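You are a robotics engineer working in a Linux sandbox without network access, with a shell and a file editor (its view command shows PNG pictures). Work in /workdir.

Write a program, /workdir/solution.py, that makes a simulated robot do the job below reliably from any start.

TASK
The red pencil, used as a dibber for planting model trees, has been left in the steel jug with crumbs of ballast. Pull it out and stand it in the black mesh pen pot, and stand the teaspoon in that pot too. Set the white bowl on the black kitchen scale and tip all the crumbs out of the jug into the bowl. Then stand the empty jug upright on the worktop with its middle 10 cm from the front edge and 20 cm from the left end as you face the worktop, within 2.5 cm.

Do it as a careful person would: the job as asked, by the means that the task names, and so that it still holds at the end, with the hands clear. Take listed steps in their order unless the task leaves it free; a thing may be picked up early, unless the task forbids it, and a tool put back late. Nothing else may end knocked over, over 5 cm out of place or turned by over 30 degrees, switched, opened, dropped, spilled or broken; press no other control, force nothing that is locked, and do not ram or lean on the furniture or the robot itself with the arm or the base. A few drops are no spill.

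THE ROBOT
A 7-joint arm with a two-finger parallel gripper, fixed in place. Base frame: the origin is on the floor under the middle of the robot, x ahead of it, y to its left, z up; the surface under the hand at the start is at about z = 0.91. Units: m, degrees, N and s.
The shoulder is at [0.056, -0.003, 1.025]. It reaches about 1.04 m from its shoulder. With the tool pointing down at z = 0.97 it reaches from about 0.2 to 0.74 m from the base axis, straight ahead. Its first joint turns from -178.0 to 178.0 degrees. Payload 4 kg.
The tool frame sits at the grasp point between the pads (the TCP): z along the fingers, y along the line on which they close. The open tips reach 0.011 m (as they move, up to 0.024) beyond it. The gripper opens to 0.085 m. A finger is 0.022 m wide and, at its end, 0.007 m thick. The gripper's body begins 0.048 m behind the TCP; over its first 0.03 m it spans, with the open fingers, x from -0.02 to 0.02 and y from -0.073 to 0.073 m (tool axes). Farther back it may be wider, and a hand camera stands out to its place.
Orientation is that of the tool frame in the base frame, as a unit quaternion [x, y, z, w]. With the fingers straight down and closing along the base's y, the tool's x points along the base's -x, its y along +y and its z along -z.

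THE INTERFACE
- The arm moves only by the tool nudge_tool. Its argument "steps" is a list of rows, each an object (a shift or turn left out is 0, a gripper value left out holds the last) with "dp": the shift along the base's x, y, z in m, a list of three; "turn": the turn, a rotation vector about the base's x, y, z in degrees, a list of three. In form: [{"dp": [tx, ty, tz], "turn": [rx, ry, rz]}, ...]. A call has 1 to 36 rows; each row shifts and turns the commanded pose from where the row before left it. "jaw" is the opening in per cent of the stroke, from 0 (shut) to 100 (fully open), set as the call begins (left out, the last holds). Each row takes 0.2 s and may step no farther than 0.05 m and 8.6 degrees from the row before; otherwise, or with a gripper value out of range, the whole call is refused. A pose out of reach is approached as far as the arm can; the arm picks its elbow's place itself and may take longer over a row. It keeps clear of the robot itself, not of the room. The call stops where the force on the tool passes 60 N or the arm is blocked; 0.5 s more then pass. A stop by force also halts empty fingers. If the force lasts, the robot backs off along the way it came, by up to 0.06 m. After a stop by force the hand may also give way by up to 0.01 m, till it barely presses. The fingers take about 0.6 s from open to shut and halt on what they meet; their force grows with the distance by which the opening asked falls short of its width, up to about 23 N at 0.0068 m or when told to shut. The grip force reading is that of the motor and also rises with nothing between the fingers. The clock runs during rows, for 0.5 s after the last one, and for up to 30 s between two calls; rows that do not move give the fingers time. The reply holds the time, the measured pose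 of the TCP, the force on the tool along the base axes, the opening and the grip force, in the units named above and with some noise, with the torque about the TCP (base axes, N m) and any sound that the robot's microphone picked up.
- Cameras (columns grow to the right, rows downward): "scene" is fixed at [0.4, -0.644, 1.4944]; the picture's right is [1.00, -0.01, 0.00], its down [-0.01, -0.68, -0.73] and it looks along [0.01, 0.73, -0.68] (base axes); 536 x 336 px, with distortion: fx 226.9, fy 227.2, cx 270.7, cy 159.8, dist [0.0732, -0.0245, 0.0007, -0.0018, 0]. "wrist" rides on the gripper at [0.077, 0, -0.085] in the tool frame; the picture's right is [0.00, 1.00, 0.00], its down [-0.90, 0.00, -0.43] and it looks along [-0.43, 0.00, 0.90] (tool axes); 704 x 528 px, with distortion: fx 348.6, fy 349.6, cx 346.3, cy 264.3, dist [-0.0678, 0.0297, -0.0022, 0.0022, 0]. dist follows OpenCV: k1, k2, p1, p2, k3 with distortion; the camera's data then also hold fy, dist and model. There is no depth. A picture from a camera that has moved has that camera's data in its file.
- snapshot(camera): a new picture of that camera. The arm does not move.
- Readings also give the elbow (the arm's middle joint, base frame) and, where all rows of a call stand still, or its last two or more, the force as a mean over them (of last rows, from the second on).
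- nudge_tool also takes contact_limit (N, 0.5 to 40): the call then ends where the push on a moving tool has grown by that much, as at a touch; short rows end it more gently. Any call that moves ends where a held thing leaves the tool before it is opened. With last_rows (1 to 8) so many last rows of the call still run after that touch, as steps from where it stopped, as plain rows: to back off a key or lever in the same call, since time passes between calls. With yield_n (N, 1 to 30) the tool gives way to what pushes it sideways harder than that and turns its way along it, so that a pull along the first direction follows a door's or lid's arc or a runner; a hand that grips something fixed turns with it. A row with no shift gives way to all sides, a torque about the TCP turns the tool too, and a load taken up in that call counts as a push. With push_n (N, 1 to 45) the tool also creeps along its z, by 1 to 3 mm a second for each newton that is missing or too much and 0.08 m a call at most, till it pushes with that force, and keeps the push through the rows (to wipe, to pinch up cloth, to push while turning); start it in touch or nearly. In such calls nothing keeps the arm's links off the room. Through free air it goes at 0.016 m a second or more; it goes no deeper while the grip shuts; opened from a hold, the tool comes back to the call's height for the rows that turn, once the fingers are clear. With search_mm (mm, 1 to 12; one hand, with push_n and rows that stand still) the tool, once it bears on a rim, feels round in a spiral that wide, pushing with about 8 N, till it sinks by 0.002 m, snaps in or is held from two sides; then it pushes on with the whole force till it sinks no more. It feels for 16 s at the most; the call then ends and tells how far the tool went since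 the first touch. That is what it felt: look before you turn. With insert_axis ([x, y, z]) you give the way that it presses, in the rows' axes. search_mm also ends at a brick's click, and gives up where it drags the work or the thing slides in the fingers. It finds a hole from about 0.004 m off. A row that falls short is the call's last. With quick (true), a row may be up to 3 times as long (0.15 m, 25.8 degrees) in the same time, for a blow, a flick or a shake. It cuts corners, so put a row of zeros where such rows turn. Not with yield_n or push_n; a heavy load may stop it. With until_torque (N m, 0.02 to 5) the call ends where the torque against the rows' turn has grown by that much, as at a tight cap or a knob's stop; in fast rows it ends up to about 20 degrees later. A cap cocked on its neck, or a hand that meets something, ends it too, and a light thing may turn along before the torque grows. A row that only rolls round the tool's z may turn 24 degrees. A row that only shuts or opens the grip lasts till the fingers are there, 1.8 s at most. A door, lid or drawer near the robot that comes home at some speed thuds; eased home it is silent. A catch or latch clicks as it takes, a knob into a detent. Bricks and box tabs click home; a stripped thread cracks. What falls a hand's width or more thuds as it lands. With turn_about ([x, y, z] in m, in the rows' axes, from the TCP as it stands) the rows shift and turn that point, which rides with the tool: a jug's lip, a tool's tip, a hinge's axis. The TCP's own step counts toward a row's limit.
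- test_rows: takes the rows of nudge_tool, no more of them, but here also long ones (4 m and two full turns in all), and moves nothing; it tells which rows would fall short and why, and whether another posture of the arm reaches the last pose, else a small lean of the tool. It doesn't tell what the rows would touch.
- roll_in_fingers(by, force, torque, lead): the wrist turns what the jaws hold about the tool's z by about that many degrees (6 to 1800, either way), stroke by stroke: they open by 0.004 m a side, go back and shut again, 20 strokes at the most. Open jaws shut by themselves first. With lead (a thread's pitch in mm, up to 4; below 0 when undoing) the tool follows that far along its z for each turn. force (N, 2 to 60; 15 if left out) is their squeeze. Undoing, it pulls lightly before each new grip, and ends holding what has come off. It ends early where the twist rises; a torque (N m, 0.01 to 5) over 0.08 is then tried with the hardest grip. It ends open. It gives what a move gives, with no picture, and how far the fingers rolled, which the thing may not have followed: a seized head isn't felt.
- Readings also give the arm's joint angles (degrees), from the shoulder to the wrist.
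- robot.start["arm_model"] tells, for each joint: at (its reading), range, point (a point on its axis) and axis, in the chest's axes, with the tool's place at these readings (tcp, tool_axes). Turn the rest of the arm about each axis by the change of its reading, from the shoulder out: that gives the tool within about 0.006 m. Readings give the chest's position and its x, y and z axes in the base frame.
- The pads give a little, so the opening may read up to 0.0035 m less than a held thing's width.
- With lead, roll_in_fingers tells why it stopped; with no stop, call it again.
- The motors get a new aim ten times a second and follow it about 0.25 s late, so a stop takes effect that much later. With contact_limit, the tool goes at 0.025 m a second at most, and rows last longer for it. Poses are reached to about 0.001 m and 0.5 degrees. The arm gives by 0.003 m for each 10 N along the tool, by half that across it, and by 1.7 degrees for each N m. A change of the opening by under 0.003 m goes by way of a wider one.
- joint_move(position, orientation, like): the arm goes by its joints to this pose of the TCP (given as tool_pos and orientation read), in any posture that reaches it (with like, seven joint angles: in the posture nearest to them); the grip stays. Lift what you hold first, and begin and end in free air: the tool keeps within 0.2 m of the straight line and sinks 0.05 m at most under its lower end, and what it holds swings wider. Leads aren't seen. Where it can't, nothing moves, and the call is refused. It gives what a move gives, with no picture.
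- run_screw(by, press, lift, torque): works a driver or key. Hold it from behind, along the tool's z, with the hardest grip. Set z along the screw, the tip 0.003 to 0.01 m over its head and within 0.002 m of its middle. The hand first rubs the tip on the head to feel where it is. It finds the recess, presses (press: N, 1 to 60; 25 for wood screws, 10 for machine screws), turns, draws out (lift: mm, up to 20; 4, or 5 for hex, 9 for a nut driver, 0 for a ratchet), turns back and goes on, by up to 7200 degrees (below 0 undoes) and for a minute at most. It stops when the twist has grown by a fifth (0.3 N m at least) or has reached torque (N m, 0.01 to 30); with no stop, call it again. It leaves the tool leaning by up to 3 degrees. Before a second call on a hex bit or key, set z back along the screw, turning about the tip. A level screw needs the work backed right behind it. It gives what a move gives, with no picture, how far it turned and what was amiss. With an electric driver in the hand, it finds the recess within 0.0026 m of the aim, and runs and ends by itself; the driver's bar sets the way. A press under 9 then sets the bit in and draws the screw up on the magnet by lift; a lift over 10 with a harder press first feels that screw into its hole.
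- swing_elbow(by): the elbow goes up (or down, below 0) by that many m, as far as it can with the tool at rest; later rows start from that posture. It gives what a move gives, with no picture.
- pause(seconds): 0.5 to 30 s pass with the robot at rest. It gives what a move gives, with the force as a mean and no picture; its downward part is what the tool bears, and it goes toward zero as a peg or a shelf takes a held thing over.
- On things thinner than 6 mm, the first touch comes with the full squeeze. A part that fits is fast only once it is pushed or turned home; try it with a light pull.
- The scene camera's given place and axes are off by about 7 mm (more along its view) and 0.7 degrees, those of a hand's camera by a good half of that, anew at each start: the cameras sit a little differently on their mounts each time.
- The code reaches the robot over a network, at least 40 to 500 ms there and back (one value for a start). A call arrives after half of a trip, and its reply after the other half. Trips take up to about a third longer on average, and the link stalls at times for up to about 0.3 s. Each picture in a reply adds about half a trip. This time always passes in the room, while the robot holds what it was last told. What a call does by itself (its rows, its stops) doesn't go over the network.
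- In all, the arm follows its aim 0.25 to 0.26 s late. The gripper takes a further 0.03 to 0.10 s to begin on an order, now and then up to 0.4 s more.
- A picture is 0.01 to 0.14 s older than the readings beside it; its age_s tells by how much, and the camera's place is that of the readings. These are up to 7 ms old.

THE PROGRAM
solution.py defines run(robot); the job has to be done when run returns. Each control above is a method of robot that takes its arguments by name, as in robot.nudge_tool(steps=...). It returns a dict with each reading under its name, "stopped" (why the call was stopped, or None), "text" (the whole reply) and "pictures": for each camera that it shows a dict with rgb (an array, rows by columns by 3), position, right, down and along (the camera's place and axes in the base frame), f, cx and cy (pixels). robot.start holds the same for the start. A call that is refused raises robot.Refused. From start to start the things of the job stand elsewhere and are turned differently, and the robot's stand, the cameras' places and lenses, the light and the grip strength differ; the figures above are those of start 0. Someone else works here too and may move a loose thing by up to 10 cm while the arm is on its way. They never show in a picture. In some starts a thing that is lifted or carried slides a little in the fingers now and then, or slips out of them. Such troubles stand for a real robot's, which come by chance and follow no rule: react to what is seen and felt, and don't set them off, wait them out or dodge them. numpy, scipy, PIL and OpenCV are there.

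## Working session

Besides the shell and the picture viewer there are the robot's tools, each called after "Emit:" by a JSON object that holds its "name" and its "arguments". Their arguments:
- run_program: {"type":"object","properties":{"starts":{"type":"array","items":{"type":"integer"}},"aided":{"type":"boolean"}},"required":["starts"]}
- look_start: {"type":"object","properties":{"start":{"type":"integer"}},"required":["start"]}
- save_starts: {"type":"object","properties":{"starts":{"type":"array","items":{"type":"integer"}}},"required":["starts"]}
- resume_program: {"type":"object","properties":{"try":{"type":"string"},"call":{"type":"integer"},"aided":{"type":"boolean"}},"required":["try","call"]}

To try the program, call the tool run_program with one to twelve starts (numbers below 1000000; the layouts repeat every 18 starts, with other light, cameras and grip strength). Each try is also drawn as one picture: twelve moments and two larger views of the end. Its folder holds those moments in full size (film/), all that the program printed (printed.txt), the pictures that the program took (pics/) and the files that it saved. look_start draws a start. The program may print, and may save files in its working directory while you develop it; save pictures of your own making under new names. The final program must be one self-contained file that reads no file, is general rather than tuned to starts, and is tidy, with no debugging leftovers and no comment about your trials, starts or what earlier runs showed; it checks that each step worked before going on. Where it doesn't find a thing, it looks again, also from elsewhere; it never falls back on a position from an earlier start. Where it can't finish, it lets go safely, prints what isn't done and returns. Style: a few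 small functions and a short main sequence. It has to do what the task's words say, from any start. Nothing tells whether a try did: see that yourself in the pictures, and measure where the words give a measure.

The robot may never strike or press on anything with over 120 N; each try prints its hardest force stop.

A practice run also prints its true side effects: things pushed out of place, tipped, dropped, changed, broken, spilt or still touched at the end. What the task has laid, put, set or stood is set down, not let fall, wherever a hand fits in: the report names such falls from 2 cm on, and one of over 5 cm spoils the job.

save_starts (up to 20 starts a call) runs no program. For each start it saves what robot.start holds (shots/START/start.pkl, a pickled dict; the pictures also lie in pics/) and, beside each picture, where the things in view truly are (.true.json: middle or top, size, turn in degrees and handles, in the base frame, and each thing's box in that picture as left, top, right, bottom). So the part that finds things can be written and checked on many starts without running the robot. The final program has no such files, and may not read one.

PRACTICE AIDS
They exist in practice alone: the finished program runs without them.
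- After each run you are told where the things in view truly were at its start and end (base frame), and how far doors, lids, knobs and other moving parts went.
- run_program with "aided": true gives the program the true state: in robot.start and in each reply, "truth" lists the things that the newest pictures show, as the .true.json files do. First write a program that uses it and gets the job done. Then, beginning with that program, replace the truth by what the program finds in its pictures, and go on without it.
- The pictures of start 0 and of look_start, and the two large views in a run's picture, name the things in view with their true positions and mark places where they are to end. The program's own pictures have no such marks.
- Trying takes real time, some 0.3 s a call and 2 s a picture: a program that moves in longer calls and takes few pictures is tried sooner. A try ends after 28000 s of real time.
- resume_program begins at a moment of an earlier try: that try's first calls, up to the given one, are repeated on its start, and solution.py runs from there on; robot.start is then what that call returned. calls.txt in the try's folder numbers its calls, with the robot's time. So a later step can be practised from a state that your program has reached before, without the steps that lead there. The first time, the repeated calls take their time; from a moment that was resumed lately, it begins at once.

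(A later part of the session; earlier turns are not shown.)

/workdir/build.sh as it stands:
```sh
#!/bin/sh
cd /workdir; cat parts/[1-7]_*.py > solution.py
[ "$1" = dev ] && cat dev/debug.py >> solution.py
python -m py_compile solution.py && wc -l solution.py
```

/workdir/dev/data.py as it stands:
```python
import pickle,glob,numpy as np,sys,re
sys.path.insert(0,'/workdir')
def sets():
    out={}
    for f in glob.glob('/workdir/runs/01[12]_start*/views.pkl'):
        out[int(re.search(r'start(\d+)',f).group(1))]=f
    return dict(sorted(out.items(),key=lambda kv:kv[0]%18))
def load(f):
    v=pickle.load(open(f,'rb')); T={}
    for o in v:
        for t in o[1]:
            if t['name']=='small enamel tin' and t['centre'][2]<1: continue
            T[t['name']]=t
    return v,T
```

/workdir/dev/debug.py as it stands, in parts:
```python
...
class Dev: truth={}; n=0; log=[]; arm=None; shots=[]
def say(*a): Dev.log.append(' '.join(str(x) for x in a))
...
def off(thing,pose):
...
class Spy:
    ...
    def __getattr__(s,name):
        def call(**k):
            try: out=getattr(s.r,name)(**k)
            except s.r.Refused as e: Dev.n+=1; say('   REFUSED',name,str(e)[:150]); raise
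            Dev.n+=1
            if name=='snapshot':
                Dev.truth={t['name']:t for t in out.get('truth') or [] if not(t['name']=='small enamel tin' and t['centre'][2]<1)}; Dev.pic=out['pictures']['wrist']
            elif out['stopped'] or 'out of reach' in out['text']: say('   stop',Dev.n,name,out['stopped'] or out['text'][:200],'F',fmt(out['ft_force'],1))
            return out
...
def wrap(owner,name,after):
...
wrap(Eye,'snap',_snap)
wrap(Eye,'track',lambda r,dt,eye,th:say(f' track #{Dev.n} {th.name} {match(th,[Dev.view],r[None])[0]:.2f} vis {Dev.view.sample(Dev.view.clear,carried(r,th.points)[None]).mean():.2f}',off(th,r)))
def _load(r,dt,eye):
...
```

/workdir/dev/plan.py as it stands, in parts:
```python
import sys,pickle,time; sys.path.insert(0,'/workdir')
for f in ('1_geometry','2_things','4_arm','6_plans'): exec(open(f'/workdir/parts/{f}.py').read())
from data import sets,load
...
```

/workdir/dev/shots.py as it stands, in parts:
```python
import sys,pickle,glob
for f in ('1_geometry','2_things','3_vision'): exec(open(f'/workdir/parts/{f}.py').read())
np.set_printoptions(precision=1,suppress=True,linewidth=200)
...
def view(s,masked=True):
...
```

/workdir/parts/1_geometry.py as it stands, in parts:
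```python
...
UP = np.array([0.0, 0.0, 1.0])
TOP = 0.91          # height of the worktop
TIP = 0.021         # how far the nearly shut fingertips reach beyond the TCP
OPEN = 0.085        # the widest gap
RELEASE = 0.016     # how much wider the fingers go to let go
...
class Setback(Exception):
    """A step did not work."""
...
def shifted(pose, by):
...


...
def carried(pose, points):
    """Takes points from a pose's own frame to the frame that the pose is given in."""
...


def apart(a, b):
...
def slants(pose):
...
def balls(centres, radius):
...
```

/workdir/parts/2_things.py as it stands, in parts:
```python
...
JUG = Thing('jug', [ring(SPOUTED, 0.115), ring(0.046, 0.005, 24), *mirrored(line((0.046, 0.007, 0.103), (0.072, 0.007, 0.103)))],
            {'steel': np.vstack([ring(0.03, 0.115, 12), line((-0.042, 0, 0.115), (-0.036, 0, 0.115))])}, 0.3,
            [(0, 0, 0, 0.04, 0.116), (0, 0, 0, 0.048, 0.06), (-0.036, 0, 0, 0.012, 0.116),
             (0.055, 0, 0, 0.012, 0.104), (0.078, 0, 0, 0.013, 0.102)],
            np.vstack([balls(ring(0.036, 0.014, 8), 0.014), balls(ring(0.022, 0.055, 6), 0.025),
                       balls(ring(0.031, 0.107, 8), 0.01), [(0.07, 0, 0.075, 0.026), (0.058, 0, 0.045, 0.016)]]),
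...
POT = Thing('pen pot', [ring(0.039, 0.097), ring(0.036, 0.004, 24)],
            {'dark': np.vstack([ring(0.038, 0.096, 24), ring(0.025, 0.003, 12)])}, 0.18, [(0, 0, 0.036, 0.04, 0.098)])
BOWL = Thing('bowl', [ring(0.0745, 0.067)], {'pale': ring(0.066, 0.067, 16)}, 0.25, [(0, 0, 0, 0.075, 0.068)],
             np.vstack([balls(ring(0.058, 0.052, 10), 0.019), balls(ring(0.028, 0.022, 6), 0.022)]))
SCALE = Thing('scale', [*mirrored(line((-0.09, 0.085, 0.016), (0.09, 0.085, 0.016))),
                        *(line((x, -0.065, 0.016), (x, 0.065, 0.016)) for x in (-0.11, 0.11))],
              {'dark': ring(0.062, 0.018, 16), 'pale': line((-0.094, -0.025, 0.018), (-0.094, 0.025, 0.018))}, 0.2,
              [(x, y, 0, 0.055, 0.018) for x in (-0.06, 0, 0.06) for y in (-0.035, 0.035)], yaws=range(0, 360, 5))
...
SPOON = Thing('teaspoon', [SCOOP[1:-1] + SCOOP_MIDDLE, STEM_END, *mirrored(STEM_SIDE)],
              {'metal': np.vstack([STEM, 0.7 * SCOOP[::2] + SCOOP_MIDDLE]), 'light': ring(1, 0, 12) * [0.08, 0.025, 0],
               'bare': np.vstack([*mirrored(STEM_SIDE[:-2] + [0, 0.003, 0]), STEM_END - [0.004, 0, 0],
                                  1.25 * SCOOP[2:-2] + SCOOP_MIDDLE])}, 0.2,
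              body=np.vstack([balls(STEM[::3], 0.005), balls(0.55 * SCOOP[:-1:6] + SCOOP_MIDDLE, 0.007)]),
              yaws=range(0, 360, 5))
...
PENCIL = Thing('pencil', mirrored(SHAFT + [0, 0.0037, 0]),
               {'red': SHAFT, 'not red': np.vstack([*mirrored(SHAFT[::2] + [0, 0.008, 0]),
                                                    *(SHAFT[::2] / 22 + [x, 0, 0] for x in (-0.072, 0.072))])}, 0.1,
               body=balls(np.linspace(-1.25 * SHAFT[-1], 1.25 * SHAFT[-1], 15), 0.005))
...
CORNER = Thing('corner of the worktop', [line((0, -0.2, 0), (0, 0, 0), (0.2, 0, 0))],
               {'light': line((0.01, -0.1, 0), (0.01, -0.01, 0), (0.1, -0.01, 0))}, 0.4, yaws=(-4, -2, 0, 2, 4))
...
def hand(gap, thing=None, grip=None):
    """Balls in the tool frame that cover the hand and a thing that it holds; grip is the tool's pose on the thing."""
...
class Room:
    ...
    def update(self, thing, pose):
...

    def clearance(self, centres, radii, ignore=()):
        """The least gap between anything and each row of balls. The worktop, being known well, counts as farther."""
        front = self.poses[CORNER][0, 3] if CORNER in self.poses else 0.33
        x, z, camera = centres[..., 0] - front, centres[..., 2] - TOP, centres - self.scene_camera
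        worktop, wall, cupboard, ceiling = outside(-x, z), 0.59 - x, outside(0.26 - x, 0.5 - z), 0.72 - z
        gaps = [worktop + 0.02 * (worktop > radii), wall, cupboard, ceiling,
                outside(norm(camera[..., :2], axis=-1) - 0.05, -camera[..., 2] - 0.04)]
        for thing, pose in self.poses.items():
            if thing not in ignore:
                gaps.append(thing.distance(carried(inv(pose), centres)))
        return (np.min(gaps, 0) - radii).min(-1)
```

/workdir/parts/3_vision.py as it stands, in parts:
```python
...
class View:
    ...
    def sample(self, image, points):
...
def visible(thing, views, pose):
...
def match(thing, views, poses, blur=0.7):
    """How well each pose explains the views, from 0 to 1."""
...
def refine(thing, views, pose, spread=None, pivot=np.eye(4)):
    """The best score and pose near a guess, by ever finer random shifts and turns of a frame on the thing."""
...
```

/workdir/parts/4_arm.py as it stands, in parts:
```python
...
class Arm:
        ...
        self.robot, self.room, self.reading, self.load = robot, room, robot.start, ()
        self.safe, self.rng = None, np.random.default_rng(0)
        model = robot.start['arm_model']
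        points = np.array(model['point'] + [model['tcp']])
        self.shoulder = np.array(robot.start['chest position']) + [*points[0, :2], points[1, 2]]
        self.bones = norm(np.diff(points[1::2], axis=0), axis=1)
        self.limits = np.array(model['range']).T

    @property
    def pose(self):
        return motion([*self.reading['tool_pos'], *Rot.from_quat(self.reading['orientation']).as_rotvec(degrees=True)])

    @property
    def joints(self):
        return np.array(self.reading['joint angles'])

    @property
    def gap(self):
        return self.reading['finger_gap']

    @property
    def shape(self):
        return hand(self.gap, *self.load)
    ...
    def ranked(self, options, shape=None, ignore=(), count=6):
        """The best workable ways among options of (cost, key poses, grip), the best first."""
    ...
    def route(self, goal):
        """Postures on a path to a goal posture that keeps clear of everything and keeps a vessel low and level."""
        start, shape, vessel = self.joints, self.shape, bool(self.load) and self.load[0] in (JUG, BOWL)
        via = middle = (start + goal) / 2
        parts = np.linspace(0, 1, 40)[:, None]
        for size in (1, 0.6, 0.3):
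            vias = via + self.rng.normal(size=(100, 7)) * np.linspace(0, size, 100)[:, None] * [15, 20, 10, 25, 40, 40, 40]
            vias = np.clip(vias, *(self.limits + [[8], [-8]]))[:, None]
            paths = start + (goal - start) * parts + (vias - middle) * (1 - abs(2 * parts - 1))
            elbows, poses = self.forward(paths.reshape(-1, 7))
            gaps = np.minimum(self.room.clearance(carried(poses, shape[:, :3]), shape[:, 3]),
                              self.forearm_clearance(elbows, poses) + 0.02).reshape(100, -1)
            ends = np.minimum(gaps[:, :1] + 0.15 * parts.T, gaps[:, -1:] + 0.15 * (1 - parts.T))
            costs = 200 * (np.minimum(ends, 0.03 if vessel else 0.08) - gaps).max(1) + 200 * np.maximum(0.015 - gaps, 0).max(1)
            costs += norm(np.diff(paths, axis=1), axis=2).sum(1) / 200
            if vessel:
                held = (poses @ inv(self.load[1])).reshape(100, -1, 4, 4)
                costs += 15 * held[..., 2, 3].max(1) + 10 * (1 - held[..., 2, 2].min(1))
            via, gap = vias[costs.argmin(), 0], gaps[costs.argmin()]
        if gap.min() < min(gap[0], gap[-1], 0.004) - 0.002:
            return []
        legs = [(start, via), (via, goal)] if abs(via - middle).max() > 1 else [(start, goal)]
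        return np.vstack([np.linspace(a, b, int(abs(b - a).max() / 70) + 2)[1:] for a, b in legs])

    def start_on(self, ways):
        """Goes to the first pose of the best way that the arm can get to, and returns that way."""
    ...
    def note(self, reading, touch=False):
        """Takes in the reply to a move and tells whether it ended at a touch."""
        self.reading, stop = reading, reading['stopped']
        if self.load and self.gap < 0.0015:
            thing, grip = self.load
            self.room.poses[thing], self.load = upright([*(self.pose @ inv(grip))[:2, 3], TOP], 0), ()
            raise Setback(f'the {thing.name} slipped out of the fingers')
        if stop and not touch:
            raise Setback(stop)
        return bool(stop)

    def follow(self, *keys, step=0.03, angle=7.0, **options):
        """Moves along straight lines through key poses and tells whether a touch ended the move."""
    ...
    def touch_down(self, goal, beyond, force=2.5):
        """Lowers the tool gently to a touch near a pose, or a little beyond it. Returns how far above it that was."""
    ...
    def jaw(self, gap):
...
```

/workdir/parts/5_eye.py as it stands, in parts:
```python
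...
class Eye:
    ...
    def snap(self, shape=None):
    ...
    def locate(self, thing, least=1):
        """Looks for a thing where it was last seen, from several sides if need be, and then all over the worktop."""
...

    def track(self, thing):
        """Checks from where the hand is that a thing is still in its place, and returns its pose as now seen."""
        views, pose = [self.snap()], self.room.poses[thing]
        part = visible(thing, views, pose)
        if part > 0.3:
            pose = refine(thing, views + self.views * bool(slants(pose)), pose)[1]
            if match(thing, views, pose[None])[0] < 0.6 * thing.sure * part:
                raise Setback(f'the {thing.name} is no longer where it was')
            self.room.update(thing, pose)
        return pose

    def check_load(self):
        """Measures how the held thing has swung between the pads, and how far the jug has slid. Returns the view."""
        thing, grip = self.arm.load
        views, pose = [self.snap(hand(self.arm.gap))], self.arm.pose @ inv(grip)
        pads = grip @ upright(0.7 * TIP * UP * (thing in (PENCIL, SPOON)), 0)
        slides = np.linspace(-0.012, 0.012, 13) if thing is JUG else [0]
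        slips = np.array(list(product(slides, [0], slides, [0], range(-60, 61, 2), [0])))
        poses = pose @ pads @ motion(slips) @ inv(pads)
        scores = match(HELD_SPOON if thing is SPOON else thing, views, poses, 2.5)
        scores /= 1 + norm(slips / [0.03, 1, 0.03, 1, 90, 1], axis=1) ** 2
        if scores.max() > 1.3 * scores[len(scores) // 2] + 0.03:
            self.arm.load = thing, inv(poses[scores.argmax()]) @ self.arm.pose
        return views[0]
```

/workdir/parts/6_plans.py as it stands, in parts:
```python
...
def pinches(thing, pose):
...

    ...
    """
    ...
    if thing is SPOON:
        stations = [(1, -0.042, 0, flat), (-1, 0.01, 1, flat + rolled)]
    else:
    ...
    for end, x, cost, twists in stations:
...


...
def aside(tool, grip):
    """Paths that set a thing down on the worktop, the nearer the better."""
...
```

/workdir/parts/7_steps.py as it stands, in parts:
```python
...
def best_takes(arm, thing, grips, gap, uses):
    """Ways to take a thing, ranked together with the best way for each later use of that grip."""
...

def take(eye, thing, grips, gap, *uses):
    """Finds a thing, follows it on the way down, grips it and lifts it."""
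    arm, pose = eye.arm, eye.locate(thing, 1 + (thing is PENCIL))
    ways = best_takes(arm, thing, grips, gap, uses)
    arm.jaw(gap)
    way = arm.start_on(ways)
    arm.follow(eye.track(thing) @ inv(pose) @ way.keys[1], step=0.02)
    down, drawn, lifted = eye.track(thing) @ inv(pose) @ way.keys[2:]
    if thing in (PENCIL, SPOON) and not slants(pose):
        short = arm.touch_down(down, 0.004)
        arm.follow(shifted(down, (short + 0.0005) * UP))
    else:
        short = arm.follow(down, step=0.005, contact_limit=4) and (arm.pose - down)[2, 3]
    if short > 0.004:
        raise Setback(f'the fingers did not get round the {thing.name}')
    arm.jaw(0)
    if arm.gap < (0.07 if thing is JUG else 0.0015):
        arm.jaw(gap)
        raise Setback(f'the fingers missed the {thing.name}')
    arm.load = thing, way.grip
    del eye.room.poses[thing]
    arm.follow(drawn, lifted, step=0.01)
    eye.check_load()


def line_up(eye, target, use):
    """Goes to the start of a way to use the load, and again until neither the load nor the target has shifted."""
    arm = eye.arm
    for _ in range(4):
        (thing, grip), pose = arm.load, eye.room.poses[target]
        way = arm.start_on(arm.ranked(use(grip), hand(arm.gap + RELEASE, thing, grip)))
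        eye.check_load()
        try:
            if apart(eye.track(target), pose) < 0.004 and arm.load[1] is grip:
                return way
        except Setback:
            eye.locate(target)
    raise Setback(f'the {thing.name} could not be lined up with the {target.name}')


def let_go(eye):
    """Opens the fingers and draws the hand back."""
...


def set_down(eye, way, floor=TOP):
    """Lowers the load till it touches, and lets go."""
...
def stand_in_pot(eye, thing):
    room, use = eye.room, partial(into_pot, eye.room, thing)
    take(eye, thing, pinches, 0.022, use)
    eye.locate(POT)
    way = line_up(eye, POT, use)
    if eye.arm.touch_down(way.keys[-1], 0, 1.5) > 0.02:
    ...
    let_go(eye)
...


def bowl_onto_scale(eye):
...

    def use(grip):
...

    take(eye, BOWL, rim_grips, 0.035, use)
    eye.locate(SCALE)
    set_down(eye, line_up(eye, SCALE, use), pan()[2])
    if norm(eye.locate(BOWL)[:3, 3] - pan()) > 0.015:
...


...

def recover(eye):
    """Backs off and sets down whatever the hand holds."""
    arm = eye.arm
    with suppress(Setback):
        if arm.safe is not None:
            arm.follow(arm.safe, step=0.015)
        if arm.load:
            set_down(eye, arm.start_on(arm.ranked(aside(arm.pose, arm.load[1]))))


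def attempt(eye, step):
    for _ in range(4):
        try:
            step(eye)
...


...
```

```bash
cd /workdir && cat > dev/ed.py <<'E'
G,T,V,A,E,P,S=[f'/workdir/parts/{n}.py' for n in ('1_geometry','2_things','3_vision','4_arm','5_eye','6_plans','7_steps')]
D='/workdir/dev/debug.py'
def sub(p,a,b):
    s=open(p).read(); assert s.count(a)==1,(p,a,s.count(a)); open(p,'w').write(s.replace(a,b))
def between(p,a,b,new):
    s=open(p).read(); i=s.index(a); j=s.index(b,i) if b else len(s); open(p,'w').write(s[:i]+new+s[j:])
E
cd dev && python - <<'E'
from ed import *
sub(G,"TIP = 0.021 ","TIP = 0.023 ")
sub(P,"stations = [(1, -0.042, 0, flat), (-1, 0.01, 1, flat + rolled)]","stations = [(1, -0.026, 0, flat), (-1, 0.01, 0, flat + rolled)]")
sub(T,'''    def clearance(self, centres, radii, ignore=()):
        """The least gap between anything and each row of balls. The worktop, being known well, counts as farther."""
        front = self.poses[CORNER][0, 3] if CORNER in self.poses else 0.33
        x, z, camera = centres[..., 0] - front,''','''    @property
    def front(self):
        return self.poses[CORNER][0, 3] if CORNER in self.poses else 0.33

    def clearance(self, centres, radii, ignore=()):
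        """The least gap between anything and each row of balls. The worktop, being known well, counts as farther."""
        x, z, camera = centres[..., 0] - self.front,''')
sub(A,'''"""Postures on a path to a goal posture that keeps clear of everything and keeps a vessel low and level."""
        start, shape, vessel = self.joints, self.shape, bool(self.load) and self.load[0] in (JUG, BOWL)''','''"""Postures on a clear path to a goal posture. A load stays low and over the worktop, and a vessel level."""
        start, shape = self.joints, self.shape''')
sub(A,"0.03 if vessel else 0.08","0.035 if self.load else 0.08")
sub(A,'''            if vessel:
                held = (poses @ inv(self.load[1])).reshape(100, -1, 4, 4)
                costs += 15 * held[..., 2, 3].max(1) + 10 * (1 - held[..., 2, 2].min(1))
''','''            if self.load:
                held = (poses @ inv(self.load[1])).reshape(100, -1, 4, 4)
                costs += 15 * held[..., 2, 3].max(1) + 30 * np.maximum(self.room.front + 0.08 - held[..., 0, 3], 0).mean(1)
                costs += 10 * (1 - held[..., 2, 2].min(1)) * (self.load[0] in (JUG, BOWL))
''')
sub(A,"if self.load and self.gap < 0.0015:","if self.load and (self.gap < 0.0015 or 'left the tool' in str(stop)):")
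between(E,"    def track(self","    def check_load",'''    def track(self, thing):
        """Checks from where the hand is that a thing is still in its place. Tells whether enough of it is in view."""
        views, pose = [self.snap()], self.room.poses[thing]
        part = visible(thing, views, pose)
        if part > 0.3:
            pose = refine(thing, views + self.views * bool(slants(pose)), pose)[1]
            if match(thing, views, pose[None])[0] < 0.6 * thing.sure * part:
                raise Setback(f'the {thing.name} is no longer where it was')
            self.room.update(thing, pose)
        return part > 0.3

''')
between(S,"def take(","def let_go",'''def take(eye, thing, grips, gap, *uses):
    """Finds a thing, follows it on the way down, grips it and lifts it."""
    arm, poses, pose = eye.arm, eye.room.poses, eye.locate(thing, 1 + (thing is PENCIL))
    ways = best_takes(arm, thing, grips, gap, uses)
    arm.jaw(gap)
    way = arm.start_on(ways)
    eye.track(thing)
    arm.follow(poses[thing] @ inv(pose) @ way.keys[1], step=0.02)
    eye.track(thing)
    down, drawn, lifted = poses[thing] @ inv(pose) @ way.keys[2:]
    if thing in (PENCIL, SPOON) and not slants(pose):
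        short = arm.touch_down(down, 0.005)
        arm.follow(shifted(down, (short - 0.001) * UP))
    else:
        short = arm.follow(down, step=0.005, contact_limit=4) and (arm.pose - down)[2, 3]
    if short > 0.0035:
        raise Setback(f'the fingers did not get round the {thing.name}')
    arm.jaw(0)
    if thing is JUG and arm.gap < 0.07:
        arm.jaw(gap)
        raise Setback('the fingers did not meet the sides of the jug')
    arm.load = thing, way.grip
    del poses[thing]
    arm.follow(drawn, lifted, step=0.01)
    eye.check_load()


def line_up(eye, target, use):
    """Goes to the start of a way to use the load, and again until neither the load nor the target has shifted."""
    arm, located = eye.arm, False
    for _ in range(5):
        (thing, grip), pose = arm.load, eye.room.poses[target]
        way = arm.start_on(arm.ranked(use(grip), hand(arm.gap + RELEASE, thing, grip)))
        eye.check_load()
        with suppress(Setback):
            if eye.track(target) or located:
                if apart(eye.room.poses[target], pose) < 0.004 and arm.load[1] is grip:
                    return way
                continue
        located = eye.locate(target) is not None
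    raise Setback(f'the {thing.name} could not be lined up with the {target.name}')


''')
sub(S,"    take(eye, thing, pinches, 0.022, use)\n    eye.locate(POT)\n","    take(eye, thing, pinches, 0.022, use)\n")
sub(S,"    eye.locate(SCALE)\n","")
between(S,"def recover","def attempt",'''def recover(eye):
    """Backs off and sets down whatever the hand holds."""
    arm = eye.arm
    for _ in range(2):
        with suppress(Setback):
            if arm.safe is not None:
                arm.follow(arm.safe, step=0.015)
            if arm.load:
                set_down(eye, arm.start_on(arm.ranked(aside(arm.pose, arm.load[1]))))
            return


''')
sub(S,"    for _ in range(4):\n        try:\n            step(eye)","    for _ in range(6):\n        try:\n            step(eye)")
sub(D,"""wrap(Eye,'track',lambda r,dt,eye,th:say(f' track #{Dev.n} {th.name} {match(th,[Dev.view],r[None])[0]:.2f} vis {Dev.view.sample(Dev.view.clear,carried(r,th.points)[None]).mean():.2f}',off(th,r)))""",
"""wrap(Eye,'track',lambda r,dt,eye,th:say(f' track #{Dev.n} {th.name} {match(th,[Dev.view],eye.room.poses[th][None])[0]:.2f} vis {visible(th,[Dev.view],eye.room.poses[th]):.2f}',off(th,eye.room.poses[th])))""")
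sub(D,"""out['stopped'] or out['text'][:200],'F'""","""(out['stopped'] or out['text'][:200]).replace('the force on the tool changed by as much as was asked','touch').split(';')[0],'F'""")
E
export OMP_NUM_THREADS=1; python plan.py | grep -v "^   " | cut -c1-150; cd ..; ./build.sh dev
```

```text
 0 pen n57 c0.8 f24 x55 g180/35 t49/35 r8 > n24 c1.3 -60/41 | tea n46 c0.8 f24 x-26 g0/35 t-18/35 r8 > n12 c4.4 -100/50
 1 pen n56 c0.8 f24 x55 g180/35 t49/35 r8 > n31 c1.4 100/41 | tea n54 c1.2 f24 x-26 g0/45 t-85/45 r8 > n31 c4.1 -40/40
 2 pen n72 c1.2 f11 x55 g180/25 t49/25 r8 > n24 c1.4 80/51 | tea n40 c0.8 f24 x-26 g0/35 t-103/35 r8 > n24 c4.0 -20/50
 3 pen n37 c2.2 f6 x42 g180/15 t49/15 r8 > n21 c1.2 100/61 | tea n39 c1.0 f24 x10 g180/45 t24/45 r8 > n34 c3.9 120/40
 4 pen n60 c0.8 f24 x55 g180/35 t49/35 r8 > n27 c1.3 100/41 | tea n52 c1.5 f24 x10 g180/45 t-43/45 r8 > n43 c3.8 0/40
 5 pen n73 c0.8 f23 x55 g180/35 t49/35 r8 > n24 c1.4 100/41 | tea n13 c1.9 f25 x10 g180/35 t-100/38 r8 > n26 c3.9 100/50
 6 pen n51 c1.9 f26 x-28 g0/25 t-21/28 r8 > n22 c1.3 100/51 | tea n52 c0.9 f24 x10 g180/35 t26/35 r8 > n29 c4.3 100/50
 7 pen n64 c0.8 f23 x55 g180/35 t49/35 r8 > n27 c1.3 100/41 | tea n47 c1.5 f24 x-26 g0/45 t-32/45 r8 > n24 c4.1 -40/40
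 8 pen n9 c2.6 f6 x28 g180/15 t49/15 r8 > n28 c1.4 100/61 | tea n43 c0.9 f24 x-26 g0/35 t-22/35 r8 > n24 c4.4 0/50
 9 pen n46 c2.1 f19 x-28 g0/25 t-31/29 r8 > n22 c1.3 -60/51 | tea n7 c2.4 f24 x-26 g0/45 t16/45 r3 > n20 c4.1 80/40
10 pen n20 c2.3 f5 x-68 g0/35 t43/29 r8 > n35 c1.5 -40/41 | tea n61 c1.1 f24 x10 g180/35 t80/35 r8 > n32 c3.9 60/50
11 pen n68 c0.9 f19 x55 g180/35 t49/35 r8 > n30 c1.4 -60/41 | tea n34 c1.0 f24 x10 g180/45 t-70/45 r8 > n45 c3.7 40/40
12 pen n113 c1.9 f8 x28 g180/35 t74/54 r8 > n20 c1.1 -80/41 | tea n42 c1.0 f21 x10 g180/25 t-77/25 r8 > n12 c4.5 -80/60
13 pen n73 c1.1 f17 x68 g180/35 t49/35 r8 > n34 c1.5 80/41 | tea n47 c0.8 f24 x-26 g0/35 t-120/35 r8 > n19 c4.1 -20/50
14 pen n63 c1.0 f21 x55 g180/25 t49/25 r8 > n26 c1.5 80/51 | tea n41 c1.0 f24 x10 g180/45 t-117/45 r8 > n39 c3.4 -20/40
15 pen n33 c2.2 f8 x28 g180/15 t49/15 r8 > n14 c1.1 -100/61 | tea n53 c2.1 f24 x-26 g0/45 t86/45 r3 > n20 c4.3 40/40
16 pen n75 c0.9 f24 x55 g180/35 t49/35 r8 > n27 c1.3 100/41 | tea n55 c1.0 f24 x-26 g0/45 t-113/45 r8 > n22 c4.1 -40/40
17 pen n62 c1.9 f18 x-42 g0/15 t18/18 r8 > n21 c1.3 -60/61 | tea n47 c1.1 f24 x10 g180/45 t-125/45 r8 > n35 c4.0 -80/40
1042 solution.py
```

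Emit:
{"name": "run_program", "arguments": {"starts": [6,15], "aided": true}}

```text
start 6: the program ran to its end; ended at 630 s after 324 calls; force stops 0; side effects: none; picture: runs/024_start6/film.png
truly, at the start (base frame, m): pencil middle [0.575, 0.29, 1.033], turned -95.0 degrees; pen pot middle [0.401, 0.174, 0.959], turned 57.0 degrees; teaspoon middle [0.389, -0.523, 0.917], turned -154.0 degrees; mixing bowl middle [0.665, -0.227, 0.944], turned 90.0 degrees; kitchen scale pan top [0.566, 0.0, 0.928], turned -90.0 degrees; ballast jug middle [0.594, 0.23, 0.968], turned -40.0 degrees; kitchen scale tare button middle [0.462, -0.055, 0.929], slid to -0.0 (shut 0.0, open 0.002); kitchen scale middle [0.548, 0.0, 0.919], turned -90.0 degrees; small enamel tin middle [0.57, 0.398, 1.018], turned 180.0 degrees
truly, at the end (base frame, m): pencil middle [0.399, 0.189, 0.985], turned -86.0 degrees; pen pot middle [0.401, 0.174, 0.959], turned 56.0 degrees; teaspoon middle [0.417, 0.164, 0.98], turned -13.0 degrees; mixing bowl middle [0.567, 0.002, 0.962], turned 110.0 degrees; kitchen scale pan top [0.566, 0.0, 0.928], turned -90.0 degrees; ballast jug middle [0.438, 0.345, 0.968], turned -33.0 degrees; small enamel tin middle [0.57, 0.398, 1.018], turned 180.0 degrees; small enamel tin middle [0.57, 0.398, 0.946], turned 180.0 degrees; kitchen scale middle [0.548, 0.0, 0.919], turned -90.0 degrees
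truly, parts that move: kitchen scale tare button slides from 0 (shut) to 2 (open) mm: -0 at the start, -0 to -0 on the way, -0 at the end; second left hobby cupboard drawer slides from 0 (shut) to 475 (open) mm: 0 at the start, 0 to 0 on the way, 0 at the end
Setback: the bowl is no longer where it was.
Setback: the arm finds no way there.
Setback: the arm finds no way there.
Setback: the jug slipped out of the fingers.
All done.
calls 324 real 745s cpu 136s

start 15: the program ran to its end; ended at 577 s after 265 calls; force stops 0; side effects: none; picture: runs/024_start15/film.png
truly, at the start (base frame, m): pencil middle [0.617, 0.299, 0.914], turned -131.0 degrees; pen pot middle [0.371, -0.109, 0.959], turned 110.0 degrees; teaspoon middle [0.36, -0.262, 0.917], turned 86.0 degrees; mixing bowl middle [0.531, -0.392, 0.944], turned 83.0 degrees; kitchen scale pan top [0.566, -0.05, 0.928], turned -90.0 degrees; ballast jug middle [0.612, 0.132, 0.968], turned -40.0 degrees; hobby cupboard worktop top [0.638, -0.6, 0.91], turned -90.0 degrees; kitchen scale tare button middle [0.462, -0.105, 0.929], slid to -0.0 (shut 0.0, open 0.002); kitchen scale middle [0.548, -0.05, 0.919], turned -90.0 degrees
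truly, at the end (base frame, m): pencil middle [0.378, -0.138, 0.999], turned -76.0 degrees; pen pot middle [0.371, -0.109, 0.959], turned 110.0 degrees; teaspoon middle [0.36, -0.262, 0.917], turned 86.0 degrees; mixing bowl middle [0.531, -0.392, 0.944], turned 83.0 degrees; kitchen scale pan top [0.566, -0.05, 0.928], turned -90.0 degrees; ballast jug middle [0.612, 0.132, 0.968], turned -40.0 degrees; kitchen scale tare button middle [0.462, -0.105, 0.929], slid to -0.0 (shut 0.0, open 0.002); kitchen scale middle [0.548, -0.05, 0.919], turned -90.0 degrees
truly, parts that move: kitchen scale tare button slides from 0 (shut) to 2 (open) mm: -0 at the start, -0 to -0 on the way, -0 at the end; top left hobby cupboard drawer slides from 0 (shut) to 475 (open) mm: 0 at the start, 0 to 0 on the way, 0 at the end; second left hobby cupboard drawer slides from 0 (shut) to 475 (open) mm: 0 at the start, 0 to 0 on the way, 0 at the end
Setback: the pencil is not in the pot.
Setback: the arm finds no way there.
Setback: the pencil is no longer where it was.
Setback: the arm finds no way there.
Setback: the pencil is not in the pot.
Setback: the arm finds no way there.
Not done: stand the pencil in the pen pot; stand the teaspoon in the pen pot; set the bowl on the scale; tip the crumbs into the bowl; stand the jug on its place
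calls 265 real 463s cpu 88s
```

```bash
cd /workdir && sed -n '/search teaspoon n1/,$p' runs/024_start6/log.txt | cut -c1-130 | grep -v "^  held\|^ jaw\|stop .*touch" | cut -c1-125; echo; sed -n '17,40p' runs/024_start15/log.txt | cut -c1-130 | grep -v "^  held\|^ jaw\|stop .*touch"
```

```text
 search teaspoon n1 0.33 [389 -523 910] err[0.2 0.4 0.0] yaw -154/-154 slope 0 tilt 0/0 z[0.91, 0.924]
 go #82 t174 n4 c5.3 [350 -542 1056] 26/45 [-83 52 -3.3 40 -41 100 104]
 track #84 teaspoon 0.11 vis 0.71 err[0.8 0.3 0.0] yaw -154/-154 slope 0 tilt 0/0 z[0.91, 0.924]
 track #87 teaspoon 0.10 vis 0.66 err[-1.2 -0.8 0.0] yaw -154/-154 slope 0 tilt 0/0 z[0.91, 0.924]
 touch #89 0.1 [0.0 0.8 1.8] [-81 55 -1.5 56 -42 86 115]
 load #94 teaspoon 0.07 gap 5.8 grip [26 -0.0 25] 180/45 err[5.3 2.7 -0.4] yaw -154/-155 slope 0 tilt 0/3 z[0.947, 0.964]
 go #97 t198 n52 c4.0 [405 172 1137] -20/40 [44 -2.4 -11 105 41 71 93]
 load #99 teaspoon 0.04 gap 5.8 grip [26 -0.0 25] 180/45 err[0.2 0.3 -6.2] yaw -21/-26 slope 85 tilt 85/85 z[1.044, 1.185]
 track #101 pen pot 0.17 vis 0.61 err[2.7 0.2 0.0] yaw 0/57 slope 0 tilt 0/0 z[0.91, 1.008]
 touch #103 -0.2 [0.4 0.2 -0.9] [45 4.9 -13 121 51 56 73]
 go #107 t216 n9 c-1.4 [369 139 1173] 45/15 [21 -6.7 2.6 92 -6.6 82 27]
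 go #111 t222 n14 c-0.5 [358 64 1132] 68/43 [-28 -6.7 2.5 112 -42 84 76]
 search pen pot n2 0.34 [401 173 910] err[-0.2 -1.3 0.0] yaw 0/56 slope 0 tilt 0/0 z[0.91, 1.008]
 search teaspoon n2 0.07 [358 198 910] err[-59 34 -63] yaw -60/-13 slope 0 tilt 0/67 z[0.912, 1.048]
 go #114 t229 n7 c-1.0 [579 -216 1125] -8/30 [-26 14 2.4 83 -13 55 34]
 search bowl n1 0.42 [667 -227 910] err[1.5 -0.3 0.0] yaw 0/90 slope 0 tilt 0/0 z[0.91, 0.978]
 go #119 t238 n4 c3.1 [593 -254 1088] 20/22 [-34 29 1.1 64 -19 75 -32]
 track #121 bowl 0.43 vis 0.85 err[-0.6 0.4 0.0] yaw 0/90 slope 0 tilt 0/0 z[0.91, 0.978]
SETBACK 124 the bowl is no longer where it was
 go #127 t249 n10 c-1.0 [591 -177 1126] -33/30 [-14 14 -1.5 83 12 56 -38]
 search bowl n1 0.34 [612 -170 910] err[-0.0 0.4 0.0] yaw 0/89 slope 0 tilt 0/0 z[0.91, 0.978]
 go #132 t256 n4 c3.0 [539 -197 1088] 20/22 [-32 18 0.9 81 -19 68 -32]
 track #134 bowl 0.40 vis 0.90 err[1.9 0.7 0.0] yaw 0/89 slope 0 tilt 0/0 z[0.91, 0.978]
 track #137 bowl 0.30 vis 0.79 err[-0.3 0.3 0.0] yaw 0/89 slope 0 tilt 0/0 z[0.91, 0.978]
 load #142 bowl 0.05 gap 10.7 grip [-66 -24 54] 20/22 err[-2.7 -0.0 -1.8] yaw 0/90 slope 1 tilt 1/3 z[0.947, 1.025]
 go #144 t271 n13 c2.4 [511 -44 1025] 39/22 [-20 12 -2.1 101 -22 56 -22]
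 load #146 bowl 0.03 gap 10.7 grip [-66 -24 54] 20/22 err[-2.3 -1.5 -1.4] yaw 20/110 slope 0 tilt 0/2 z[0.969, 1.044]
 track #148 scale 0.11 vis 0.45 err[0.2 0.9 0.0] yaw -0/-90 slope 0 tilt 0/0 z[0.91, 0.928]
 touch #150 -3.3 [0.1 0.2 -1.8] [-21 15 -2.6 106 -24 49 -18]
 go #154 t287 n6 c-1.5 [514 0.0 1161] -0/15 [-0.7 8.0 -0.5 79 0.0 78 0.2]
 search bowl n1 0.47 [566 1.8 928] err[-0.8 -0.2 0.0] yaw 0/110 slope 0 tilt 0/0 z[0.928, 0.996]
 search scale n1 0.07 [489 -0.4 910] err[-59 -0.4 0.0] yaw 179/-90 slope 0 tilt 0/0 z[0.91, 0.928]
 go #158 t295 n9 c-1.3 [530 243 1190] -1/15 [32 21 -1.0 55 8.7 90 -32]
 search jug n1 0.50 [578 243 910] err[0.3 -0.8 0.0] yaw -39/-40 slope 0 tilt 0/0 z[0.91, 1.026]
 go #163 t309 n4 c4.1 [555 251 1130] -19/66 [57 20 1.0 101 75 66 -115]
 track #165 jug 0.39 vis 1.00 err[0.9 -1.0 0.0] yaw -41/-40 slope 0 tilt 0/0 z[0.91, 1.026]
 track #168 jug 0.30 vis 0.99 err[0.5 -0.9 0.0] yaw -41/-40 slope 0 tilt 0/0 z[0.91, 1.026]
 load #173 jug 0.15 gap 78.4 grip [0.0 0.0 102] 20/66 err[0.3 -0.9 0.1] yaw -41/-40 slope 0 tilt 0/0 z[0.949, 1.065]
 go #177 t334 n10 c2.8 [620 -28 1148] 88/65 [-40 52 -31 44 140 -104 -76]
 load #179 jug 0.16 gap 78.4 grip [0.0 0.0 102] 20/66 err[0.7 -0.5 0.8] yaw 70/71 slope 0 tilt 5/5 z[1.042, 1.166]
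 track #181 bowl 0.00 vis 0.00 err[-0.8 -0.2 0.0] yaw 0/110 slope 0 tilt 0/0 z[0.928, 0.996]
   REFUSED joint_move it found no way there; nothing moved
   REFUSED joint_move it found no way there; nothing moved
   REFUSED joint_move it found no way there; nothing moved
   REFUSED joint_move it found no way there; nothing moved
   REFUSED joint_move it found no way there; nothing moved
   REFUSED joint_move it found no way there; nothing moved
SETBACK 189 the arm finds no way there
 go #191 t360 n24 c1.0 [640 -150 1060] 40/66 [-43 34 -0.2 92 106 -70 -58]
 touch #193 -6.2 [0.7 0.4 -1.8] [-43 39 -0.6 94 104 -68 -51]
 go #197 t374 n14 c-0.8 [578 -214 1172] 46/30 [-37 30 4.6 50 147 -96 -99]
 search jug n1 0.40 [641 -149 910] err[1.3 0.2 0.0] yaw 23/23 slope 0 tilt 0/0 z[0.91, 1.026]
 go #202 t384 n4 c3.8 [628 -169 1130] 58/66 [-44 42 1.4 63 116 -95 -71]
 track #204 jug 0.36 vis 1.00 err[0.2 0.3 0.0] yaw 22/23 slope 0 tilt 0/0 z[0.91, 1.026]
 track #207 jug 0.29 vis 1.00 err[1.6 0.3 0.0] yaw 22/23 slope 0 tilt 0/0 z[0.91, 1.026]
 load #212 jug 0.15 gap 77.9 grip [0.0 0.0 102] 35/66 err[1.3 0.5 -0.1] yaw 22/23 slope 0 tilt 0/0 z[0.95, 1.067]
 go #214 t399 n7 c2.5 [610 -40 1148] 73/65 [-34 37 -0.8 67 119 -98 -65]
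 load #216 jug 0.14 gap 77.9 grip [0.0 0.0 102] 35/66 err[0.5 0.5 -0.0] yaw 40/41 slope 2 tilt 5/5 z[1.041, 1.169]
 track #218 bowl 0.00 vis 0.00 err[-0.8 -0.2 0.0] yaw 0/110 slope 0 tilt 0/0 z[0.928, 0.996]
   REFUSED joint_move it found no way there; nothing moved
   REFUSED joint_move it found no way there; nothing moved
   REFUSED joint_move it found no way there; nothing moved
 go #225 t420 n9 c-1.1 [532 -34 1160] 45/16 [27 21 63 71 146 -94 -106]
 search bowl n1 0.32 [567 2.1 928] err[0.2 0.1 0.0] yaw 0/110 slope 0 tilt 0/0 z[0.928, 0.996]
 search scale n1 0.05 [493 -0.7 910] err[-55 -0.7 0.0] yaw -175/-90 slope 0 tilt 0/0 z[0.91, 0.928]
 go #229 t430 n7 c2.6 [612 -40 1148] 73/65 [-33 37 1.1 67 118 -98 -64]
 load #231 jug 0.14 gap 77.5 grip [7.7 5.4 106] 35/34 err[0.2 -0.2 -2.0] yaw 38/39 slope 28 tilt 31/32 z[1.02, 1.207]
 track #233 bowl 0.00 vis 0.00 err[0.2 0.1 0.0] yaw 0/110 slope 0 tilt 0/0 z[0.928, 0.996]
SETBACK 233 the arm finds no way there
 go #235 t440 n31 c1.9 [586 -142 1064] 55/34 [-32 29 3.2 74 144 -79 -82]
 touch #237 -8.7 [0.7 -0.2 -1.9] [-32 31 3.5 80 142 -73 -78]
 go #241 t455 n9 c-1.0 [531 -150 1190] 1/16 [18 21 64 66 151 -92 -142]
 search jug n1 0.43 [580 -149 910] err[-0.1 0.5 0.0] yaw 21/21 slope 0 tilt 0/0 z[0.91, 1.026]
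 search scale n1 0.07 [595 -77 910] err[47 -77 0.0] yaw -74/-90 slope 0 tilt 0/0 z[0.91, 0.928]
 go #246 t469 n4 c4.2 [566 -169 1130] 56/66 [-49 35 0.9 76 118 -95 -64]
 track #248 jug 0.36 vis 1.00 err[1.0 0.7 0.0] yaw 20/21 slope 0 tilt 0/0 z[0.91, 1.026]
 track #251 jug 0.27 vis 1.00 err[1.1 0.4 0.0] yaw 20/21 slope 0 tilt 0/0 z[0.91, 1.026]
 load #256 jug 0.16 gap 78.2 grip [0.0 0.0 102] 35/66 err[1.3 0.7 -0.7] yaw 21/21 slope 0 tilt 0/0 z[0.949, 1.066]
   stop 257 joint_move the held thing left the tool F [0.0 0.0 -0.3]
SETBACK 257 the jug slipped out of the fingers
 go #260 t496 n7 c-0.7 [580 -205 1173] -8/30 [-28 13 -1.3 76 -9.8 63 30]
 search jug n1 0.41 [648 -202 910] err[1.8 0.6 0.0] yaw 15/14 slope 0 tilt 0/0 z[0.91, 1.026]
 search glass n1 0.26 [646 -485 910] 
 go #265 t510 n4 c3.9 [627 -216 1130] 35/66 [-50 31 -1.6 83 -69 74 110]
 track #267 jug 0.41 vis 1.00 err[1.2 0.3 0.0] yaw 13/14 slope 0 tilt 0/0 z[0.91, 1.026]
 track #270 jug 0.33 vis 0.99 err[1.3 0.2 0.0] yaw 13/14 slope 0 tilt 0/0 z[0.91, 1.026]
 load #275 jug 0.16 gap 78.4 grip [0.0 0.0 102] 20/66 err[0.5 -1.1 1.0] yaw 13/14 slope 0 tilt 0/0 z[0.946, 1.064]
 go #277 t528 n10 c2.6 [516 34 1148] 32/65 [-38 -2.5 -9.2 124 -81 53 107]
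 load #279 jug 0.13 gap 78.4 grip [0.0 0.0 102] 20/66 err[0.7 -0.7 1.3] yaw 10/11 slope 3 tilt 5/5 z[1.038, 1.167]
 track #281 bowl 0.00 vis 0.00 err[0.2 0.1 0.0] yaw 0/110 slope 0 tilt 0/0 z[0.928, 0.996]
 go #282 t536 n8 c-1.3 [533 -34 1160] 45/16 [-12 15 0.4 70 -13 87 58]
 search bowl n1 0.28 [568 2.3 928] err[0.5 0.3 0.0] yaw 0/110 slope 0 tilt 0/0 z[0.928, 0.996]
 search scale n1 0.05 [493 -0.7 910] err[-55 -0.7 0.0] yaw -175/-90 slope 0 tilt 0/0 z[0.91, 0.928]
 go #286 t546 n10 c2.6 [509 19 1148] 47/65 [-96 26 -81 113 -49 46 94]
 load #288 jug 0.12 gap 78.1 grip [0.0 0.0 102] 20/66 err[-0.2 -3.5 0.2] yaw 25/28 slope 3 tilt 5/6 z[1.04, 1.165]
 track #290 bowl 0.00 vis 0.00 err[0.5 0.3 0.0] yaw 0/110 slope 0 tilt 0/0 z[0.928, 0.996]
 load #296 jug 0.14 gap 77.3 grip [-0.0 -0.0 106] 20/64 err[1.7 -2.0 -2.6] yaw 25/32 slope 1 tilt 5/6 z[1.038, 1.167]
 crumbs False
 go #300 t588 n8 c1.0 [420 356 1058] -20/64 [76 31 -1.5 97 -115 -80 52]
 load #302 jug 0.06 gap 76.9 grip [-0.0 -0.0 106] 20/64 err[-0.1 -3.3 0.6] yaw -40/-32 slope 0 tilt 0/2 z[0.948, 1.07]
 track #304 corner of the worktop 0.01 vis 0.02 
 go #306 t597 n7 c-1.3 [280 549 1076] -0/16 [59 42 -44 50 -136 -96 90]
 search corner of the worktop n1 0.45 [328 550 910] 
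 go #310 t605 n8 c0.7 [420 356 1058] -20/64 [77 31 -1.4 97 -115 -80 52]
 load #312 jug 0.05 gap 76.9 grip [-0.0 -0.0 106] 20/64 err[0.2 -3.0 0.5] yaw -40/-32 slope 0 tilt 0/2 z[0.948, 1.07]
 track #314 corner of the worktop 0.00 vis 0.01 
 touch #316 1.3 [-0.1 0.5 -0.6] [76 34 -1.5 100 -114 -78 47]
 go #322 t629 n12 c-1.1 [385 320 1191] 46/15 [45 8.7 1.6 72 -0.7 84 1.0]
 search jug n1 0.44 [420 356 910] err[-0.2 -1.0 0.0] yaw -34/-33 slope 0 tilt 0/0 z[0.91, 1.026]

 search pencil n6 0.43 [616 296 914] err[-1.0 -2.6 0.0] yaw 49/-131 slope 0 tilt 0/112 z[0.909, 0.919]
   REFUSED joint_move it found no way there; nothing moved
 go #30 t88 n9 c-1.1 [580 256 1078] 44/16 [22 27 -2.5 68 -4.4 71 22]
 go #34 t96 n16 c-0.4 [556 213 1053] 58/34 [9.2 16 0.2 96 -34 49 5.1]
 search pencil n2 0.58 [614 295 914] err[-2.7 -3.6 0.0] yaw 49/-131 slope 0 tilt 0/112 z[0.909, 0.919]
 go #39 t107 n4 c3.3 [579 254 1060] 50/15 [21 28 -1.5 70 -6.5 70 28]
 track #41 pencil 0.41 vis 1.00 err[-1.8 -3.4 0.0] yaw 49/-131 slope 0 tilt 0/112 z[0.909, 0.919]
 track #44 pencil 0.40 vis 1.00 err[-2.9 -5.0 0.0] yaw 49/-131 slope 0 tilt 0/112 z[0.909, 0.919]
 touch #46 0.3 [0.5 0.7 0.3] [22 33 -0.8 84 -8.0 50 31]
 load #51 pencil 0.19 gap 6.3 grip [-48 0.0 22] 0/15 err[-4.0 -3.6 0.2] yaw 49/-131 slope 0 tilt 0/98 z[0.947, 0.956]
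 go #53 t131 n22 c1.1 [372 -120 1175] -80/61 [30 1.7 1.6 111 56 94 62]
 load #55 pencil 0.23 gap 6.3 grip [-48 0.0 22] 0/15 err[-0.1 -0.6 5.2] yaw 100/-80 slope 76 tilt 76/92 z[1.033, 1.202]
 track #57 pen pot 0.00 vis 0.00 err[-0.5 -0.6 0.0] yaw 0/110 slope 0 tilt 0/0 z[0.91, 1.008]
 go #59 t142 n12 c-1.3 [334 -150 1171] 45/15 [-30 -2.2 13 88 -15 94 87]
 search pen pot n1 0.21 [372 -108 910] err[0.5 1.1 0.0] yaw 0/110 slope 0 tilt 0/0 z[0.91, 1.008]
 go #63 t151 n22 c1.1 [373 -118 1175] -80/61 [24 1.9 -4.8 110 56 94 61]
 load #65 pencil 0.25 gap 6.3 grip [-48 0.0 22] 0/15 err[-0.4 2.2 6.5] yaw 100/-80 slope 76 tilt 76/92 z[1.031, 1.202]
 track #67 pen pot 0.00 vis 0.00 err[0.5 1.1 0.0] yaw 0/110 slope 0 tilt 0/0 z[0.91, 1.008]
```

```bash
cd /workdir && sed -n '41,$p' runs/024_start15/log.txt | grep "search\|SETB\|touch #\|REFUS" | cut -c1-130 | head -14; cd dev; export OMP_NUM_THREADS=1; python shots.py 024_start15 67 76 80 84
```

```text
 touch #68 7.7 [-0.2 -0.1 0.1] [28 12 -1.2 124 57 81 41]
 search pen pot n2 0.33 [372 -108 910] err[1.2 0.9 0.0] yaw 0/110 slope 0 tilt 0/0 z[0.91, 1.008]
 search pencil n2 0.38 [388 -180 914] err[10 -44 -83] yaw -78/-77 slope 0 tilt 0/94 z[0.914, 1.08]
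SETBACK 79 the pencil is not in the pot
 search pencil n2 0.26 [482 -37 914] err[104 99 -83] yaw 32/-77 slope 0 tilt 0/94 z[0.914, 1.08]
SETBACK 89 the arm finds no way there
 search pencil n2 0.00  
 search pencil n3 0.04 [336 -167 914] err[-42 -31 -83] yaw -122/-77 slope 0 tilt 0/94 z[0.914, 1.08]
 search pencil n5 0.51 [334 -174 914] err[-44 -38 -83] yaw -121/-77 slope 0 tilt 0/94 z[0.914, 1.08]
 search pencil n2 0.05 [431 -137 914] err[53 -0.8 -83] yaw -26/-77 slope 0 tilt 0/94 z[0.914, 1.08]
 search pencil n3 0.11 [435 -139 914] err[57 -3.4 -83] yaw -26/-77 slope 0 tilt 0/94 z[0.914, 1.08]
SETBACK 145 the pencil is no longer where it was
 search pencil n2 0.44 [382 -135 1006] err[3.7 1.2 9.5] yaw 90/-77 slope 67 tilt 67/94 z[0.914, 1.08]
   REFUSED joint_move it found no way there; nothing moved
```

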